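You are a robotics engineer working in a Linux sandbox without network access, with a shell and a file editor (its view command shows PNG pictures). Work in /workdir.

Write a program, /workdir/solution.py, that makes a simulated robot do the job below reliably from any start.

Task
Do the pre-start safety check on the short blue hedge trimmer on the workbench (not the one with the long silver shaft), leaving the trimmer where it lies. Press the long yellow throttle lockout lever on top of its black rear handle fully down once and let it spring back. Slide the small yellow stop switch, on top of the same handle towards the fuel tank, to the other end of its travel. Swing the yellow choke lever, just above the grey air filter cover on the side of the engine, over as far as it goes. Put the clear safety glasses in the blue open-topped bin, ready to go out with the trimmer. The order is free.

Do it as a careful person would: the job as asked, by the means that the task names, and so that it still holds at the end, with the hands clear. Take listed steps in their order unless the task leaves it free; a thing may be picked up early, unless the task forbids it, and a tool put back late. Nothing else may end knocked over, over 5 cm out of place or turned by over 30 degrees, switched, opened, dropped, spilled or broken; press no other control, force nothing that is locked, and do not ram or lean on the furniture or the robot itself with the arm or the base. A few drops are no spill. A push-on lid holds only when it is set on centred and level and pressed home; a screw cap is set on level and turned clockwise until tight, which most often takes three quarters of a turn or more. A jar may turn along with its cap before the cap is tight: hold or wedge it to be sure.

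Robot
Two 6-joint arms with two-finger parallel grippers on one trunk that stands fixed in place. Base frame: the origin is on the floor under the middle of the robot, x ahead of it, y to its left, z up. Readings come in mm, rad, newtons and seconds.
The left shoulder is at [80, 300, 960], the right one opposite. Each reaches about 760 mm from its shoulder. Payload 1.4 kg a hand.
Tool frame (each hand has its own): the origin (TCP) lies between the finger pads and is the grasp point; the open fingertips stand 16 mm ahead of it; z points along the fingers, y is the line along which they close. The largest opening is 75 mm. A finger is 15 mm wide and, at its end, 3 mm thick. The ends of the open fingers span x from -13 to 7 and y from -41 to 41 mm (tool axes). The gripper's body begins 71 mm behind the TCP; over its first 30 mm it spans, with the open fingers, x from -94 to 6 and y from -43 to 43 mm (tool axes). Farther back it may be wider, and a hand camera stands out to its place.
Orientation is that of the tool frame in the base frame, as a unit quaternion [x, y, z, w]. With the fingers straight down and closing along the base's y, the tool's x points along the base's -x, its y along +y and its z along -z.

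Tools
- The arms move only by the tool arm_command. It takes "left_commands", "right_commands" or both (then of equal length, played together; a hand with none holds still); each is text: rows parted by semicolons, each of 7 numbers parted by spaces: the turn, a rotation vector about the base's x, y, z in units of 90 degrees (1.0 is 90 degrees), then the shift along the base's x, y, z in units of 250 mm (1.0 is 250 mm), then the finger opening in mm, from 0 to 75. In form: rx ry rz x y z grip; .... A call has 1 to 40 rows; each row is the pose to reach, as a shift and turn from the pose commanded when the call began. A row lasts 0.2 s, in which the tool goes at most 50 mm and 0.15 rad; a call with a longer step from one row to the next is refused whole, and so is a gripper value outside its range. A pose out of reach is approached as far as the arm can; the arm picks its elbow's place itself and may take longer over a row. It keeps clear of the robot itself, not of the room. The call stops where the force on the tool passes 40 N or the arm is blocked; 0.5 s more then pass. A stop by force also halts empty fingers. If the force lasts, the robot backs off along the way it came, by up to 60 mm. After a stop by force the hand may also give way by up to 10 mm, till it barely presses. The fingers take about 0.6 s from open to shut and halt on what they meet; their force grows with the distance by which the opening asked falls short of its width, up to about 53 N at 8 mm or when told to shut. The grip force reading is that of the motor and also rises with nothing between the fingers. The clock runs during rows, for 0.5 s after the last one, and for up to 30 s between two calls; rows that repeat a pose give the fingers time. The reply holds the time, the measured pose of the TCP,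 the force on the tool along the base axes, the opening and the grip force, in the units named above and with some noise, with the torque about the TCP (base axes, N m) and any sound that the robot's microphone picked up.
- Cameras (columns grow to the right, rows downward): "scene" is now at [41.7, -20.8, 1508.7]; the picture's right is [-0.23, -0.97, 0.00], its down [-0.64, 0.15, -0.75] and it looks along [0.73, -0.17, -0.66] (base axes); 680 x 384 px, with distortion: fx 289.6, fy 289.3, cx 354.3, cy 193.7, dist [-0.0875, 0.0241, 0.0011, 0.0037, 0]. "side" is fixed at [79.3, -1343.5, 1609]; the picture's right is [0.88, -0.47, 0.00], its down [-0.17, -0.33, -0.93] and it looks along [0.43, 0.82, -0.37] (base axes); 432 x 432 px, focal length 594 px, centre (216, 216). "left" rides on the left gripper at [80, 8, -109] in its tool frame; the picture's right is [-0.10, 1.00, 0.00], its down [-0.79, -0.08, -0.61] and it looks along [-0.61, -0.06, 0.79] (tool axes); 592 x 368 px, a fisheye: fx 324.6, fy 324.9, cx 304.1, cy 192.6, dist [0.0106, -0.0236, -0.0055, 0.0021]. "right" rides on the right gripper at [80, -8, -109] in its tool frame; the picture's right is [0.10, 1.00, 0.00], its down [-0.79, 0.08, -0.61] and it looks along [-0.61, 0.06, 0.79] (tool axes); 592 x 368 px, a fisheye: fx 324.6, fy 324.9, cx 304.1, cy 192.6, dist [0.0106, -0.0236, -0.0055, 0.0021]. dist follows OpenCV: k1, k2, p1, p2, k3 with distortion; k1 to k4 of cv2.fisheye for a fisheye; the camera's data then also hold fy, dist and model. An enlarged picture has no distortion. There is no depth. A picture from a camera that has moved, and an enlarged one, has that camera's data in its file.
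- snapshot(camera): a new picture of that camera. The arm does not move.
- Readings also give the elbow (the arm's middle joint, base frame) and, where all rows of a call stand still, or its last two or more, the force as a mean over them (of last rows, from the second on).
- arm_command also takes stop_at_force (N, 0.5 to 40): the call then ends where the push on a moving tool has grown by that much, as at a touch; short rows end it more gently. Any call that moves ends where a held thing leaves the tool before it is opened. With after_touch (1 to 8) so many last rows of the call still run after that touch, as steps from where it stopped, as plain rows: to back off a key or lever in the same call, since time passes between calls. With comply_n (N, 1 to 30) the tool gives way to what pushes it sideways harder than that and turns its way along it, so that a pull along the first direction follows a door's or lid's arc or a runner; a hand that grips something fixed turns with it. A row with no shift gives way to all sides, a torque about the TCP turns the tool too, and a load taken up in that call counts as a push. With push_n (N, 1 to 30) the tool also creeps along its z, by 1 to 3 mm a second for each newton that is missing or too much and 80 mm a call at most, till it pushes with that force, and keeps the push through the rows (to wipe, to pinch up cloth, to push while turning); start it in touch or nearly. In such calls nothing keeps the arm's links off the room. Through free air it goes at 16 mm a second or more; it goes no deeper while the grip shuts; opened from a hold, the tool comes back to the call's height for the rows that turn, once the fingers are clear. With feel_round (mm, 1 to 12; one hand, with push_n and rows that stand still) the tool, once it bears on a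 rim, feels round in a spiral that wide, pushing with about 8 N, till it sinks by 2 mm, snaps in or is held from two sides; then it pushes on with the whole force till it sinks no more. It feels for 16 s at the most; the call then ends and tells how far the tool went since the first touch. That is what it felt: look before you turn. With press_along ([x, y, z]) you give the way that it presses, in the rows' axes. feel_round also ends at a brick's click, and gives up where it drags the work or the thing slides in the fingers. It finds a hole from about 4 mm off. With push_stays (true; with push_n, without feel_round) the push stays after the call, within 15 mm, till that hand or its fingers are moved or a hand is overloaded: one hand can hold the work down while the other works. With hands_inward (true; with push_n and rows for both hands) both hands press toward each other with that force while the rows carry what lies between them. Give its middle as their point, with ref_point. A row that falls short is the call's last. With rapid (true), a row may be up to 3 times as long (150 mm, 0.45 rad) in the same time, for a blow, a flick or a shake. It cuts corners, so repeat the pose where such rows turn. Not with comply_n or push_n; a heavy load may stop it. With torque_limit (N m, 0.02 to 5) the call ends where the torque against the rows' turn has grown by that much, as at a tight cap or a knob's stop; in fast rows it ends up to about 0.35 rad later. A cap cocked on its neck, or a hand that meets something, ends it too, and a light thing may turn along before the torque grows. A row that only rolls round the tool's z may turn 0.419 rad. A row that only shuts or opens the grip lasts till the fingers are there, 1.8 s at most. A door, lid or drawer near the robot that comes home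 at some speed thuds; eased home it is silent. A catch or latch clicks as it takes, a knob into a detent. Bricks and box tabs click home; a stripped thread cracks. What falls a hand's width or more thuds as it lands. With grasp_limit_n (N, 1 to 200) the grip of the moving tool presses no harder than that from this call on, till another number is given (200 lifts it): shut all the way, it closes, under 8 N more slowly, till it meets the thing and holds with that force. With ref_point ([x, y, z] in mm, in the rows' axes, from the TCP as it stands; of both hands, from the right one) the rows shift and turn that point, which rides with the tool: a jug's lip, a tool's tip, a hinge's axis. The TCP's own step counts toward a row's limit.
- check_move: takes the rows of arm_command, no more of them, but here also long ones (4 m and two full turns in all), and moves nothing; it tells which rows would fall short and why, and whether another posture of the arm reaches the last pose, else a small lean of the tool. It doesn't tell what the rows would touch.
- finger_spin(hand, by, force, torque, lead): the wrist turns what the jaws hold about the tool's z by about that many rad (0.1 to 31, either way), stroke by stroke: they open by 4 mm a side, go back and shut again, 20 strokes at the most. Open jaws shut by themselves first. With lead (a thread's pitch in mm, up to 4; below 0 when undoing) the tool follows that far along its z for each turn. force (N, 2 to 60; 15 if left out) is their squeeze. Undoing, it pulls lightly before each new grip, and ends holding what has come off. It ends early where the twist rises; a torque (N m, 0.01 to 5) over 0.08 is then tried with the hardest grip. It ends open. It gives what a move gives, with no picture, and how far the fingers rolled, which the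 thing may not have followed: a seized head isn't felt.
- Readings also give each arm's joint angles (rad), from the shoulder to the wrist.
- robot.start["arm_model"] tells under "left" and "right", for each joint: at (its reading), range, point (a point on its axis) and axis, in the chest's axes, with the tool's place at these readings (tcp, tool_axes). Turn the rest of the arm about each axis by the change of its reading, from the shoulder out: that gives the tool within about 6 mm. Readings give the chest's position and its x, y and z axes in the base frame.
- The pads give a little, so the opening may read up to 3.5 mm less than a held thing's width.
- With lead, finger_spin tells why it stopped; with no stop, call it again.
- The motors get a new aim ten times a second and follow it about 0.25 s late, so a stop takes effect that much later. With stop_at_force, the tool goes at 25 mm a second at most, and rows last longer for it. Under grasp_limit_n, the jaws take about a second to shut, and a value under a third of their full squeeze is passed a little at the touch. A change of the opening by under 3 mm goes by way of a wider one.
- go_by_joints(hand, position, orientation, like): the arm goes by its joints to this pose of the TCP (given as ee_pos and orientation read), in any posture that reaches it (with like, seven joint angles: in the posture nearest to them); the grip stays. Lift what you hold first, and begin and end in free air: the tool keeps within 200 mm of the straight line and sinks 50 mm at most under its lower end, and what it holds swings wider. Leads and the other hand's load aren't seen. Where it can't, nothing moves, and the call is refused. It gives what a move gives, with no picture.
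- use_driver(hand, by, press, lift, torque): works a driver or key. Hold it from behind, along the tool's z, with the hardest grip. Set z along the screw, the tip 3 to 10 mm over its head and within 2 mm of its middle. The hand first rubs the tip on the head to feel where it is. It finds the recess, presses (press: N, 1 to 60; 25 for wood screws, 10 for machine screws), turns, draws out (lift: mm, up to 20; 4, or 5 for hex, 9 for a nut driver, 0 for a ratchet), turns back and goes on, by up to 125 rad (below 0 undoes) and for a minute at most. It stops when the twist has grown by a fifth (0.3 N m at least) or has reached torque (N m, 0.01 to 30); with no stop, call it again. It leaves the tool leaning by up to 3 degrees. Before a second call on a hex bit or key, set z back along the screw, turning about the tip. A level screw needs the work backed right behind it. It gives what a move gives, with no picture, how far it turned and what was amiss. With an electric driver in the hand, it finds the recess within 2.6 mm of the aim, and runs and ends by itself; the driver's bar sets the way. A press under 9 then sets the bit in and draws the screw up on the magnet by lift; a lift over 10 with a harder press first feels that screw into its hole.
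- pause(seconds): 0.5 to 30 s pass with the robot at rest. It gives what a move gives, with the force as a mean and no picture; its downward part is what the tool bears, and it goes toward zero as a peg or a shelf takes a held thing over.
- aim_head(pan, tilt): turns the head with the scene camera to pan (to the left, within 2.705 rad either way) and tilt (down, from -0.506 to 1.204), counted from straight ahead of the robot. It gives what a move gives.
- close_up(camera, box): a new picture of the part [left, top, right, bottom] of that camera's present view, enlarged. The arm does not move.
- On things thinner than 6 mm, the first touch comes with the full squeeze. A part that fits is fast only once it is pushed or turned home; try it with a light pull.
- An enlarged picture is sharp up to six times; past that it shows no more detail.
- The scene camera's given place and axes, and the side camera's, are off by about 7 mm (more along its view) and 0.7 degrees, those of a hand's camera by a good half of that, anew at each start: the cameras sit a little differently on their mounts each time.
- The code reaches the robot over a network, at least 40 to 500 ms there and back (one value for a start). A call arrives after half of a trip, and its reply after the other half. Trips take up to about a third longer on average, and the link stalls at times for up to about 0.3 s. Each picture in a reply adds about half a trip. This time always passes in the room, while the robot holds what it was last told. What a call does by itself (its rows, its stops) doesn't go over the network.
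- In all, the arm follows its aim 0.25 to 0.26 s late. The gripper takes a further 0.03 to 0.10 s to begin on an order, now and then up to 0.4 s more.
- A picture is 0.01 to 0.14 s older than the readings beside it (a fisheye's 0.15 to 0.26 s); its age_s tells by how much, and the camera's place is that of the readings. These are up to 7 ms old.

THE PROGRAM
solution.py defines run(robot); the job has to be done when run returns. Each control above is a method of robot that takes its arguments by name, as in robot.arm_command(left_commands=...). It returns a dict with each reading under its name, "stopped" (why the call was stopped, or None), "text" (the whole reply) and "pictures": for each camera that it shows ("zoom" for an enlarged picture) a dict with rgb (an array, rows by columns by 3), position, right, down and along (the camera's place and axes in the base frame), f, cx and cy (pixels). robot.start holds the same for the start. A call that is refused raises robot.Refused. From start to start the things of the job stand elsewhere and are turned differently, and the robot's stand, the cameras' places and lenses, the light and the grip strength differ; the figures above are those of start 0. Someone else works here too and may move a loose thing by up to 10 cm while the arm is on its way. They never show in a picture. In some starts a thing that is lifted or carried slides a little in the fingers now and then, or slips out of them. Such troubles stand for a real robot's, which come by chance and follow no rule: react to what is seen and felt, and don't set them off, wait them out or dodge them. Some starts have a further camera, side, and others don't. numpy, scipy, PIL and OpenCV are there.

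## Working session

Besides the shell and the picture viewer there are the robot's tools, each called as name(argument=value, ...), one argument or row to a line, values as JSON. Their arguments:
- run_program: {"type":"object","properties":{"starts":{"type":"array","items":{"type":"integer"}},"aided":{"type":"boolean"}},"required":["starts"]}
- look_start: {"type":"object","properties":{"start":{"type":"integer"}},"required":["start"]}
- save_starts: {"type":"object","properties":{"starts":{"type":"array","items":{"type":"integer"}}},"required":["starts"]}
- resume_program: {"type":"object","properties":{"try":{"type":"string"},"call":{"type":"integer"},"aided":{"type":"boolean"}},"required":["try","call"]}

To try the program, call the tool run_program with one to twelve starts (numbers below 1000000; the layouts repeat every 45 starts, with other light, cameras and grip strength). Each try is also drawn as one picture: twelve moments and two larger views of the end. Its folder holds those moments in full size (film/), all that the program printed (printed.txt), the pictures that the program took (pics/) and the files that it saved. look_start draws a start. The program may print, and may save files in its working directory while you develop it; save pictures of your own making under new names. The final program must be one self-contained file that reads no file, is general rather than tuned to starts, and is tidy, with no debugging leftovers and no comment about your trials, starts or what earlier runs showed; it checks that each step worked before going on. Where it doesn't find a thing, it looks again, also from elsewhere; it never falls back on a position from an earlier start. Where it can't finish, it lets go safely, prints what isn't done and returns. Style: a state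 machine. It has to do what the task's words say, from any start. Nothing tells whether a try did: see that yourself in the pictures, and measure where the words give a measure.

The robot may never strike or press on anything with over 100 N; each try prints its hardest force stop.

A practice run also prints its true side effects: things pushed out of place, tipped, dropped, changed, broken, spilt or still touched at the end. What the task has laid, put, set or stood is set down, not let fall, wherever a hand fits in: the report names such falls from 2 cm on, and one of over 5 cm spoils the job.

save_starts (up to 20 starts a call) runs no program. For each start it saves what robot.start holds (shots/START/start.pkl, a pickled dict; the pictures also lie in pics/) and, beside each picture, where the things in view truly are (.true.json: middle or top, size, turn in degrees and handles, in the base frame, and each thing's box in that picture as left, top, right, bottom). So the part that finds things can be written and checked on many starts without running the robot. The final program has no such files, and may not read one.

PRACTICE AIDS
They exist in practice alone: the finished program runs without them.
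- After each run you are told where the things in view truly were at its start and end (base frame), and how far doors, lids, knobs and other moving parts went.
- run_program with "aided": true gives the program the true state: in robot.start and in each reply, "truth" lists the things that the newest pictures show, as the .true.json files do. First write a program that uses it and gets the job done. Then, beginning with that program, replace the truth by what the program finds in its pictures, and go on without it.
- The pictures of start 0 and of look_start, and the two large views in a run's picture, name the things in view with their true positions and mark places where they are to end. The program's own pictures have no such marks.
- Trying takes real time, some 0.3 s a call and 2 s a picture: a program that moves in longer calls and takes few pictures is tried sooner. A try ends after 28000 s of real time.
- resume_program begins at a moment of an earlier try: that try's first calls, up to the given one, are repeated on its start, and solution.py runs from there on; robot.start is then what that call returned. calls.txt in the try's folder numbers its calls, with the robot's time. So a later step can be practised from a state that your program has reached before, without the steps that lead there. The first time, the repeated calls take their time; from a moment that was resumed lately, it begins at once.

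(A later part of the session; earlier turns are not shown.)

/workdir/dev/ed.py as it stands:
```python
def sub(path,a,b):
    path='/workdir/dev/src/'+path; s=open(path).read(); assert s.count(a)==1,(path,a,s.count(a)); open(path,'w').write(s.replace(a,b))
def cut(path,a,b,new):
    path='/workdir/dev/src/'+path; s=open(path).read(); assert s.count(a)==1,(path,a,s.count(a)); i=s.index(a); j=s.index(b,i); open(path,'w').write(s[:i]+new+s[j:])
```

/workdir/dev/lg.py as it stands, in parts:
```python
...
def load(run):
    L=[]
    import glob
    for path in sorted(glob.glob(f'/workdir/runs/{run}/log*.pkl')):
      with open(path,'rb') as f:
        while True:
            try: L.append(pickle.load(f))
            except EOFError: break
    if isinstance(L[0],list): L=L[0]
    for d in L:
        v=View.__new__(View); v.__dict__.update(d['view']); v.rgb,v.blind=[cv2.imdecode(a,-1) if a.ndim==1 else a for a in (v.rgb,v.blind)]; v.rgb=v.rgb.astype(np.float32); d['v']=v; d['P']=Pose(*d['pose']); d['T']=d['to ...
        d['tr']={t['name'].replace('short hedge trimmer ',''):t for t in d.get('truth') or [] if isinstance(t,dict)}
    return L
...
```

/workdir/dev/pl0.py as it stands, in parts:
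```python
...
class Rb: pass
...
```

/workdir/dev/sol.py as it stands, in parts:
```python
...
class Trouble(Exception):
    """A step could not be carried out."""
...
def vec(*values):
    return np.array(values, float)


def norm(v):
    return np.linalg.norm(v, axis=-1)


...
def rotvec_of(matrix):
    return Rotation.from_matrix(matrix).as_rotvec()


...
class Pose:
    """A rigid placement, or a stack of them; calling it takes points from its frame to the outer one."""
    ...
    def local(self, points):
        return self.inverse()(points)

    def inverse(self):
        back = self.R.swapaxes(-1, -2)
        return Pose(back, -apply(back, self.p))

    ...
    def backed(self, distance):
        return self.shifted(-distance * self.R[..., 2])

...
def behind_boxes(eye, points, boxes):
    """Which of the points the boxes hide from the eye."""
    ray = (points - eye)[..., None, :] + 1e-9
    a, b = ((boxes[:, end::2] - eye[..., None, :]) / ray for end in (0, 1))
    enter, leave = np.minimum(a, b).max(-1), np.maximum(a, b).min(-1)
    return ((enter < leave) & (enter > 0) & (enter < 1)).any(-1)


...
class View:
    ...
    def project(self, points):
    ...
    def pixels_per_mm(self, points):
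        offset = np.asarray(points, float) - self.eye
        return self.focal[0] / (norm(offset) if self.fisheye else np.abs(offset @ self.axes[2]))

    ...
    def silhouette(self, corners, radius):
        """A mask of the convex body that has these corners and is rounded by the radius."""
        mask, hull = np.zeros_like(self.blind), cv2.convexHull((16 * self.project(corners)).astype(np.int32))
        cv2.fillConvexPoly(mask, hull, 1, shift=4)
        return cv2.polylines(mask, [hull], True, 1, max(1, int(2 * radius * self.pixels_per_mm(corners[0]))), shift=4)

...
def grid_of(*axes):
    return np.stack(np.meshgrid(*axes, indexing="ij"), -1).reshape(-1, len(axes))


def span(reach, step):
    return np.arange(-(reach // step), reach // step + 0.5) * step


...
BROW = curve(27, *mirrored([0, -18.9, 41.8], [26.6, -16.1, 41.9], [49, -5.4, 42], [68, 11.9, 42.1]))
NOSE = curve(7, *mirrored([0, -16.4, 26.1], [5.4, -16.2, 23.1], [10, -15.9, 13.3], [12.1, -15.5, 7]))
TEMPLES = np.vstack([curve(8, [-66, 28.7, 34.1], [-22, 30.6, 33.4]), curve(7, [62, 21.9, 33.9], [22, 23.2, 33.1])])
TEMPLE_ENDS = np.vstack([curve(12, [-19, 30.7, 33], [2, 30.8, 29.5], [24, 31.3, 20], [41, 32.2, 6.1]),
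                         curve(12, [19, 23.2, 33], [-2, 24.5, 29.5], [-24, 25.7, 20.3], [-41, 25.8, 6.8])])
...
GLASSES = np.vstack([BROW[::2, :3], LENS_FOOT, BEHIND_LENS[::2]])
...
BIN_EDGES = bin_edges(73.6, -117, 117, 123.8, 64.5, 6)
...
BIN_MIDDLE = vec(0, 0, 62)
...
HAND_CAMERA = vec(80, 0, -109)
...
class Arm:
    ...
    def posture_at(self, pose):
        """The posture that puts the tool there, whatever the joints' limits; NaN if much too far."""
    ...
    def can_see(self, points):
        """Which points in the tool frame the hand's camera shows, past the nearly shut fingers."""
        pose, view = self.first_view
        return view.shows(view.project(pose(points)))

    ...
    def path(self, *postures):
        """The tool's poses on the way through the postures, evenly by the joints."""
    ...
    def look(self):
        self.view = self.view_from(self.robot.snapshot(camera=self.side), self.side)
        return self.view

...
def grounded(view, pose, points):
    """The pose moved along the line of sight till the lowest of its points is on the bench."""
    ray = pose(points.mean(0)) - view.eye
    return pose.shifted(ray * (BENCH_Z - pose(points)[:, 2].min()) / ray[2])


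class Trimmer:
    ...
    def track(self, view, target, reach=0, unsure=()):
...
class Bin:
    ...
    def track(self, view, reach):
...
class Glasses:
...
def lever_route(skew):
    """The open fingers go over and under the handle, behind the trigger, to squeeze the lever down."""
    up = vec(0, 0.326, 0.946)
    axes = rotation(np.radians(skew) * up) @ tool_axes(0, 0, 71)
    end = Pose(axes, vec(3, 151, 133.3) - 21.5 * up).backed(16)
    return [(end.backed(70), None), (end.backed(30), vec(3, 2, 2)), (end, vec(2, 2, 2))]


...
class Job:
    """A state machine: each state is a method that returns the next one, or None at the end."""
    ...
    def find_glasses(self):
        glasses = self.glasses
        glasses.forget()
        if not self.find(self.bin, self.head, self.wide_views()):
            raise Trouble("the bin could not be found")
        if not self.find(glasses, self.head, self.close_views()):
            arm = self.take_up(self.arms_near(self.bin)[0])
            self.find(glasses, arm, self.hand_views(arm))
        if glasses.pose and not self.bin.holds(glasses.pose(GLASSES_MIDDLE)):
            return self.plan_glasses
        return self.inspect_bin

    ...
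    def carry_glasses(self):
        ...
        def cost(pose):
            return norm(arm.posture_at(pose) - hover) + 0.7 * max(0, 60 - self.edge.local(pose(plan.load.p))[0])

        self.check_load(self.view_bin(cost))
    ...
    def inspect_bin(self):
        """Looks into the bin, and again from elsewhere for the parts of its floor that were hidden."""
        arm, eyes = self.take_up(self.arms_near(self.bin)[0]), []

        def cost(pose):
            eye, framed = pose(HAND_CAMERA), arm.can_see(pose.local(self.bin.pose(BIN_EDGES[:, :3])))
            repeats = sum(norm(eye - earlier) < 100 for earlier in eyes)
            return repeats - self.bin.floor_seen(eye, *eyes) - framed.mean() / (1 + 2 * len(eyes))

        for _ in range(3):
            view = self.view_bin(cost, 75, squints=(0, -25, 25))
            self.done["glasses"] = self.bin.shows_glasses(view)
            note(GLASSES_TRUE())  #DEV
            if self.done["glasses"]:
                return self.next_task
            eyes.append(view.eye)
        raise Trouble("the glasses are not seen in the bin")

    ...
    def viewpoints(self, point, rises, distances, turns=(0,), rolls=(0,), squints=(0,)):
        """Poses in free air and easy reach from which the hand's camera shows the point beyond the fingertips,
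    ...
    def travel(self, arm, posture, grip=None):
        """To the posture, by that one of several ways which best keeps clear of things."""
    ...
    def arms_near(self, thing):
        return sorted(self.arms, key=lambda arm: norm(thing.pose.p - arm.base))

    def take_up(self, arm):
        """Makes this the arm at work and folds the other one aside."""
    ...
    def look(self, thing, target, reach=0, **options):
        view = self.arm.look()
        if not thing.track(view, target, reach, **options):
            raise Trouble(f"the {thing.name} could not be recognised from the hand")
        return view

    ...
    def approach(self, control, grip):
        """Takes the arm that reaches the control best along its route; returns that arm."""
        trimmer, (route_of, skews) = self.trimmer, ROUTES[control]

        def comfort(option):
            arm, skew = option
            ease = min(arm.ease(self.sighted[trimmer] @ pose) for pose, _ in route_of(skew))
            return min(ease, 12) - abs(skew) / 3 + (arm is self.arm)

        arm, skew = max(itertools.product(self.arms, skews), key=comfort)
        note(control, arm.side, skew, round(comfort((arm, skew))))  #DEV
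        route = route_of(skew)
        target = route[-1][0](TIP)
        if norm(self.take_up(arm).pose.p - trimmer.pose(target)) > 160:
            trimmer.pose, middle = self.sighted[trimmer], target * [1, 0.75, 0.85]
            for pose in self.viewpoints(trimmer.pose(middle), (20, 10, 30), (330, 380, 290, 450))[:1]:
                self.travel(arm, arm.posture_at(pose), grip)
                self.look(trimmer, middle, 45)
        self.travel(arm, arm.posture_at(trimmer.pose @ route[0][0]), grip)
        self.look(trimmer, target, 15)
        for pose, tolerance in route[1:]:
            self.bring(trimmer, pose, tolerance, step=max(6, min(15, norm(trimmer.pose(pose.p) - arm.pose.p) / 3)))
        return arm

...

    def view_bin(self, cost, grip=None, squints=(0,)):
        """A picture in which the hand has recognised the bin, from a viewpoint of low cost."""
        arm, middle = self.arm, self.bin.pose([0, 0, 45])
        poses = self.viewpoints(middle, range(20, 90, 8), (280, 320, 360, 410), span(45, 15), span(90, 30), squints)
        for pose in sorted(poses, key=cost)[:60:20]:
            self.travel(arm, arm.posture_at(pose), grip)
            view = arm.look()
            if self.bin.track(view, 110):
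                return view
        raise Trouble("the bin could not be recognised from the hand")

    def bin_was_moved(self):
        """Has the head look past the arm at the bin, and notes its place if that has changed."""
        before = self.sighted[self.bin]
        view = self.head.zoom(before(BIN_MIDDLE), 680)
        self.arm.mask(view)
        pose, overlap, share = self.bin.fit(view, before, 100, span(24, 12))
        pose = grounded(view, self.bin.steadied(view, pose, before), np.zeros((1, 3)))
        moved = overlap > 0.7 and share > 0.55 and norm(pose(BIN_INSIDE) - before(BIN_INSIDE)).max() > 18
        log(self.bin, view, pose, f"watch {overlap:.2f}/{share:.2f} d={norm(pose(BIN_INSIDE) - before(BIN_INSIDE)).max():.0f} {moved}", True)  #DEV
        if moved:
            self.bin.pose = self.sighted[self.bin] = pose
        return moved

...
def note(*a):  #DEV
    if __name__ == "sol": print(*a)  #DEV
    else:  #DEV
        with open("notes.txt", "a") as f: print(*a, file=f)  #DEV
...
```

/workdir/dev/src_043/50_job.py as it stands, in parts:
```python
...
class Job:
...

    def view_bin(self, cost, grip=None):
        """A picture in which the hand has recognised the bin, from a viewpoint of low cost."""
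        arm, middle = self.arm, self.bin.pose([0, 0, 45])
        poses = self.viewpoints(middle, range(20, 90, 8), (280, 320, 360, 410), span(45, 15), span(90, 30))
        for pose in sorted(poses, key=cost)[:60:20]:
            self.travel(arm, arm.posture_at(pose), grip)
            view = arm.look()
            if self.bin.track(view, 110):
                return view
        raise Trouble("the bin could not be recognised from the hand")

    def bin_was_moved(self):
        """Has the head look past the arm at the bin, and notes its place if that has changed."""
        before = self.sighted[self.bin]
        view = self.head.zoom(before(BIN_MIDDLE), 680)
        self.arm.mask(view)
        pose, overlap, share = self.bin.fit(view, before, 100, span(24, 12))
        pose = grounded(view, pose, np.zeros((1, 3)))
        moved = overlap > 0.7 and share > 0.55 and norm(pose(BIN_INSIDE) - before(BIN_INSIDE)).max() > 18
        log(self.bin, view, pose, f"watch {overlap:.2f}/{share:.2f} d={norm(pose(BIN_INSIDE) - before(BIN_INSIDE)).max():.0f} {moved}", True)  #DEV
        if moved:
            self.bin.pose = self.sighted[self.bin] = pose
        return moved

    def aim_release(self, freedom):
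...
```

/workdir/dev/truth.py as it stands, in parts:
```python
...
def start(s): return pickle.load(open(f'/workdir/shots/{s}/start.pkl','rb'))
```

```bash
cd /workdir/dev; python3 - <<'E'
from ed import *
sub('39_controls.py','''    return [(end.backed(70), None), (end.backed(30), vec(3, 2, 2)), (end, vec(2, 2, 2))]''','''    return [(end.backed(100), None), (end.backed(30), vec(3, 2, 2)), (end, vec(2, 2, 2))]''')
sub('50_job.py','self.look(trimmer, target, 15)','self.look(trimmer, target, 35)')
sub('50_job.py','trimmer.pose(target)) > 160:','trimmer.pose(target)) > 185:')
E
./build.sh; cat > tb2.py <<'E'
from lg import *
import sol,glob,sys,os
sol.log=lambda *a,**k: RES.append((a[3],a[2])); RES=[]
def opaque(view,G):
    m=view.blind.copy()
    for p,r in [(BROW[:,:3],4),(TEMPLES[:,:3],5),(TEMPLE_ENDS[:,:3],4),(NOSE[:,:3],3),(grid_of([-70,70],[9,17],[27,37]),7)]:
        P=G(p)
        for px,s in zip(view.project(P),(r+1)*view.pixels_per_mm(P)): cv2.circle(m,px.astype(int).tolist(),int(s),1,-1)
    return m
def hull(view,G): return view.blind|view.silhouette(G(GLASSES),5)
for run in sorted(glob.glob('/workdir/runs/'+sys.argv[1])):
    run=os.path.basename(run); L=load(run); held=None; out=[]
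    for i,d in enumerate(L):
        if d['name']=='glasses' and 'reach' not in d and d['T'] and d['gap']<15: held=d['T'].inverse()@(d['P'] if d['found'] else Pose(*d['prior']))
        if d['name']=='bin' and d['T'] and 1<d['gap']<15 and 'reach' in d:
            v=d['v']; b0=v.blind; res=[]
            for f in (lambda v,G:b0,opaque,hull):
                v.blind=b0; v.blind=f(v,d['T']@held); b=Bin(); P0=b.pose=Pose(*d['prior']); ok=b.track(v,d['reach']); P=RES[-1][1]
                res.append((ok,RES[-1][0],P(BIN_MIDDLE)-P0(BIN_MIDDLE),np.degrees(norm(rotvec_of(P.R@P0.R.T)))))
            if len({r[0] for r in res})>1 or not res[0][0] or max(norm(r[2]-res[0][2]) for r in res)>8:
                print(run[-3:],i,d['reach'],*[f"{r[0]:d} {r[1]} {r[2].round().astype(int).tolist()} {r[3]:.0f}".replace(', ',',') for r in res],sep='|')
            else: out.append(i)
E
(python3 tb2.py '058_*' > o1.txt &  python3 tb2.py '056_*' > o2.txt; wait); cat o1.txt o2.txt | cut -c1-130
```

```text
322|19|20|1 0.86/0.80 [-6,2,-1] 0|1 0.87/0.67 [-6,2,-1] 1|0 0.86/0.40 [-4,4,-1] 0
327|8|110|1 0.89/0.77 [21,-29,-5] 4|1 0.93/0.67 [10,2,3] 5|0 0.99/0.57 [8,2,7] 4
331|12|20|1 0.93/0.77 [-6,6,-2] 1|1 0.97/0.60 [-4,5,-2] 1|0 0.99/0.37 [0,3,-4] 0
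331|15|20|1 0.89/0.73 [1,5,-1] 1|1 0.95/0.57 [1,5,-1] 0|0 0.97/0.43 [0,6,0] 0
333|11|110|0 0.88/0.43 [-33,-7,-23] 12|0 0.91/0.27 [-25,-6,-19] 11|0 0.89/0.20 [-51,-17,-12] 12
333|12|110|0 0.83/0.47 [-27,35,-24] 11|0 0.88/0.33 [-64,43,-5] 23|0 0.94/0.37 [-75,28,4] 7
333|13|110|0 0.79/0.49 [-88,29,-19] 11|0 0.83/0.30 [-69,-3,-5] 19|0 0.79/0.23 [-105,-9,8] 13
333|24|110|1 0.89/0.93 [-20,13,-27] 8|1 0.87/0.67 [-40,12,-22] 10|0 0.87/0.53 [-63,17,-16] 11
333|28|20|0 0.47/0.00 [-20,-20,0] 0|0 0.68/0.00 [-20,-20,0] 0|0 0.49/0.00 [-20,20,0] 0
333|31|20|1 0.84/0.67 [-11,10,-8] 1|1 0.91/0.50 [-12,9,-7] 1|0 0.85/0.43 [-11,8,-7] 1
334|9|110|1 0.82/0.83 [13,32,-20] 3|1 0.86/0.67 [12,36,-19] 2|0 0.84/0.47 [12,39,-19] 2
334|22|20|0 0.98/0.30 [-4,1,1] 1|0 0.99/0.30 [-4,1,1] 1|0 0.99/0.30 [-4,1,1] 1
335|12|20|0 0.60/0.57 [-3,1,5] 1|1 0.78/0.47 [-3,-1,5] 0|1 0.93/0.50 [-7,0,10] 4
285|12|20|1 0.75/0.50 [4,0,4] 1|1 0.80/0.50 [4,0,3] 1|0 0.81/0.43 [4,0,4] 1
293|43|20|0 0.68/0.20 [-3,8,5] 1|0 0.68/0.20 [-3,8,5] 1|0 0.68/0.20 [-3,8,5] 1
293|46|20|0 0.96/0.37 [-5,13,-6] 2|0 0.95/0.33 [-4,13,-6] 2|0 0.95/0.30 [-3,13,-5] 2
293|51|20|0 0.99/0.30 [1,3,1] 1|0 0.99/0.30 [1,3,1] 1|0 0.99/0.30 [1,3,1] 1
294|13|20|0 0.00/0.00 [0,0,0] 0|0 0.00/0.00 [0,0,0] 0|0 0.00/0.00 [0,0,0] 0
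294|16|20|0 0.60/0.00 [0,0,0] 0|0 0.60/0.00 [0,0,0] 0|0 0.64/0.00 [0,0,0] 0
294|19|20|0 0.90/0.40 [-3,0,10] 1|0 0.92/0.33 [-3,0,10] 1|0 0.90/0.23 [-3,0,10] 1
294|21|20|0 0.97/0.00 [-20,-20,0] 0|0 0.96/0.00 [-20,-20,0] 0|0 0.96/0.00 [-20,-20,0] 0
298|37|20|0 0.00/0.00 [0,0,0] 0|0 0.00/0.00 [0,0,0] 0|0 0.00/0.00 [0,0,0] 0
298|40|20|0 0.78/0.43 [2,1,7] 0|0 0.81/0.37 [1,0,6] 1|0 0.81/0.27 [1,0,6] 0
298|44|20|0 0.99/0.33 [5,-6,7] 1|0 0.99/0.33 [5,-6,7] 1|0 0.99/0.33 [5,-6,7] 1
306|93|20|0 0.68/0.67 [4,6,13] 1|1 0.83/0.67 [4,6,13] 1|1 0.83/0.67 [4,6,13] 1
314|35|20|0 0.00/0.00 [0,0,0] 0|0 0.00/0.00 [0,0,0] 0|0 0.00/0.00 [0,0,0] 0
314|38|20|0 0.00/0.00 [0,0,0] 0|0 0.00/0.00 [0,0,0] 0|0 0.00/0.00 [0,0,0] 0
314|43|20|0 0.99/0.30 [5,-5,2] 1|0 0.99/0.30 [5,-5,2] 1|0 0.99/0.30 [5,-5,2] 1
```

```bash
cd /workdir/dev; python3 - <<'E'
from ed import *
cut('50_job.py','''    def view_bin(self''','''    def bin_was_moved''','''    def view_bin(self, cost, grip=None):
        """A picture in which the hand has recognised the bin, from a viewpoint of low cost."""
        arm, middle = self.arm, self.bin.pose([0, 0, 45])
        poses = self.viewpoints(middle, range(20, 90, 8), (280, 320, 360, 410), span(45, 15), span(90, 30), span(25, 25))
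        costs = np.array([cost(pose) for pose in poses])
        for _ in range(min(4, len(costs))):
            pose = poses[costs.argmin()]
            note("  view", len(costs), costs.min().round(2), self.bin_framed(pose).round(2), arm.posture_at(pose).round())  #DEV
            self.travel(arm, arm.posture_at(pose), grip)
            view = arm.look()
            if self.bin.track(view, 110):
                return view
            costs += norm(poses(HAND_CAMERA) - pose(HAND_CAMERA)) < 100
        raise Trouble("the bin could not be recognised from the hand")

    def bin_framed(self, pose):
        """How much of the bin the hand's camera would show from there, past the fingers and their load."""
        edges = pose.local(self.bin.pose(BIN_EDGES[:, :3]))
        seen = self.arm.can_see(edges)
        if self.taken_at:
            seen &= ~behind_boxes(self.plan.load.local(HAND_CAMERA), self.plan.load.local(edges), Glasses.boxes)
        return seen.mean()

''')
sub('50_job.py','''            return norm(arm.posture_at(pose) - hover) + 0.7 * max(0, 60 - self.edge.local(pose(plan.load.p))[0])
''','''            outside = max(0, 60 - self.edge.local(pose(plan.load.p))[0])
            return norm(arm.posture_at(pose) - hover) / 100 + outside / 150 - self.bin_framed(pose)
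''')
sub('50_job.py','''            eye, framed = pose(HAND_CAMERA), arm.can_see(pose.local(self.bin.pose(BIN_EDGES[:, :3])))
''','''            eye = pose(HAND_CAMERA)
''')
sub('50_job.py','framed.mean() / (1 + 2 * len(eyes))','self.bin_framed(pose) / (1 + 2 * len(eyes))')
sub('50_job.py','self.view_bin(cost, 75, squints=(0, -25, 25))','self.view_bin(cost, 75)')
sub('50_job.py','''        arm, eyes = self.take_up(self.arms_near(self.bin)[0]), []
''','''        self.take_up(self.arms_near(self.bin)[0])
        eyes = []
''')
E
./build.sh; cat > tv2.py <<'E'
from lg import *
from pl0 import tr,Rb
import sol,glob,os,sys,time
sol.note=lambda *a:None
Z=np.zeros((1,3))
for run in sorted(glob.glob('/workdir/runs/'+sys.argv[1])):
    run=os.path.basename(run); L=load(run); r=Rb(); r.start=tr.start(int(run[-3:])%45); j=Job(r); arm=j.arm=j.arms[1]
    for i,d in enumerate(L):
        if d['name']=='trimmer' and not d['T']: j.trimmer.pose=grounded(d['v'],d['P'],Z)
        if d['name']=='glasses' and 'reach' not in d and d['T'] and d['gap']<15: held=d['T'].inverse()@(d['P'] if d['found'] else Pose(*d['prior']))
        if d['name']=='bin' and d['T'] and 1<d['gap']<15 and d.get('reach')==110:
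            class P: pass
            j.plan=P(); j.plan.load=held; j.taken_at=d['T']; j.bin.pose=Pose(*d['prior']); t0=time.time()
            poses=j.viewpoints(j.bin.pose([0,0,45]), range(20, 90, 8), (280, 320, 360, 410), span(45, 15), span(90, 30), span(25,25))
            f=np.array([j.bin_framed(p) for p in poses]); dq=norm(arm.posture_at(poses)-arm.posture_at(d['T'])); k=(dq/100-f).argmin()
            print(run[-3:],i,d['found'],j.bin_framed(d['T']).round(2),'best',f.max().round(2),'pick',f[k].round(2),dq[k].round(),len(f),round(time.time()-t0,1)); break
E
python3 tv2.py '058_*'
```

```text
317 8 True 0.33 best 0.93 pick 0.87 26.0 580 0.1
320 9 True 0.47 best 1.0 pick 0.95 17.0 787 0.1
322 12 True 0.45 best 0.92 pick 0.82 22.0 449 0.1
325 8 True 0.38 best 1.0 pick 1.0 23.0 378 0.1
327 8 True 0.34 best 1.0 pick 0.91 28.0 737 0.1
331 8 True 0.39 best 1.0 pick 0.91 24.0 548 0.1
332 8 True 0.53 best 1.0 pick 0.81 25.0 413 0.1
333 11 False 0.46 best 1.0 pick 0.92 38.0 596 0.1
334 9 True 0.27 best 1.0 pick 0.92 54.0 788 0.1
335 8 True 0.47 best 1.0 pick 0.92 20.0 724 0.1
```

```bash
cd /workdir; ls; ls dev dev/src; wc -l solution.py dev/src/*.py; cat dev/build.sh
```

```text
__pycache__
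dev
pics
runs
shots
solution.py
start0
dev:
ba.pkl
ba.py
ba0.pkl
bd.py
be.py
be2.py
be3.py
bh.py
bh2.py
bh3.py
bm.py
bn0.py
bn1.py
bn2.py
bn3.py
build.sh
c1.py
c2.py
c3.py
c4.py
c5.py
c6.py
c7.py
carve.py
conf.pkl
cq.py
dr.py
e1.py
e10.py
e2.py
e3.py
e4.py
e5.py
e6.py
e7.py
e8.py
e9.py
ed.py
full.py
g2.py
gauge.py
gc.py
gl.pkl
gl0.py
gl1.py
gl2.py
gs.py
gt.py
hb.pkl
hb.py
hb2.py
ib.pkl
ib.py
ib2.py
ib3.py
lay.py
lay2.py
lg.py
lh.py
lib0.py
lib1.py
lib2.py
lv.py
m0.png
m1.png
m2.png
m3.png
mont.py
nt.sh
o1.txt
o2.txt
off.pkl
off.py
old_40_job.py
ov.py
pl0.py
pl1.py
pl2.py
pl3.py
pl4.py
pl5.py
plA.txt
plB.txt
plB1.txt
plB2.txt
plC.txt
plD.txt
pl_0.txt
pl_1.txt
pl_2.txt
pl_3.txt
plc.py
pld.py
ps.py
reach.py
reach2.py
reach3.py
reg.py
screws.pkl
screws.py
sfm.py
sfm2.py
sfm3.py
sfm4.py
sfm_m.pkl
sfm_x.pkl
shapes.pkl
shp.py
sm.py
sol.py
sol_dev_keep.py
src
src_024
src_027
src_031
src_032pre
src_036
src_040
src_043
src_048
src_054
src_057
src_058
st.py
t.py
t1.py
t2.py
t3.py
t4.py
t5.py
t6.py
t7.py
t8.py
t9.py
tab.py
tb2.py
tp.py
truth.py
tt.py
tv.py
tv2.py
v.png
v2.png
vp.py
vw.py
wd.py
xc.py
xd.py
xf.py
xf1.py
xg.py
xh.py
xr.py
xs.py
xv.py
xv1.py

dev/src:
10_geom.py
15_fit.py
20_trimmer.py
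25_things.py
30_arm.py
35_find.py
38_plan.py
39_controls.py
50_job.py
90_dev.py
  1887 solution.py
   261 dev/src/10_geom.py
   134 dev/src/15_fit.py
    95 dev/src/20_trimmer.py
   136 dev/src/25_things.py
   278 dev/src/30_arm.py
   221 dev/src/35_find.py
   217 dev/src/38_plan.py
    38 dev/src/39_controls.py
   484 dev/src/50_job.py
    23 dev/src/90_dev.py
  3774 total
#!/bin/bash
# usage: build.sh [experiment.py]  (keeps #DEV lines)   |   build.sh final
cd /workdir/dev
if [ "$1" = final ]; then cat src/*.py | grep -v '#DEV' > ../solution.py
else cat src/*.py $1 > ../solution.py; fi
cat src/*.py > sol.py
python3 -m py_compile ../solution.py
```

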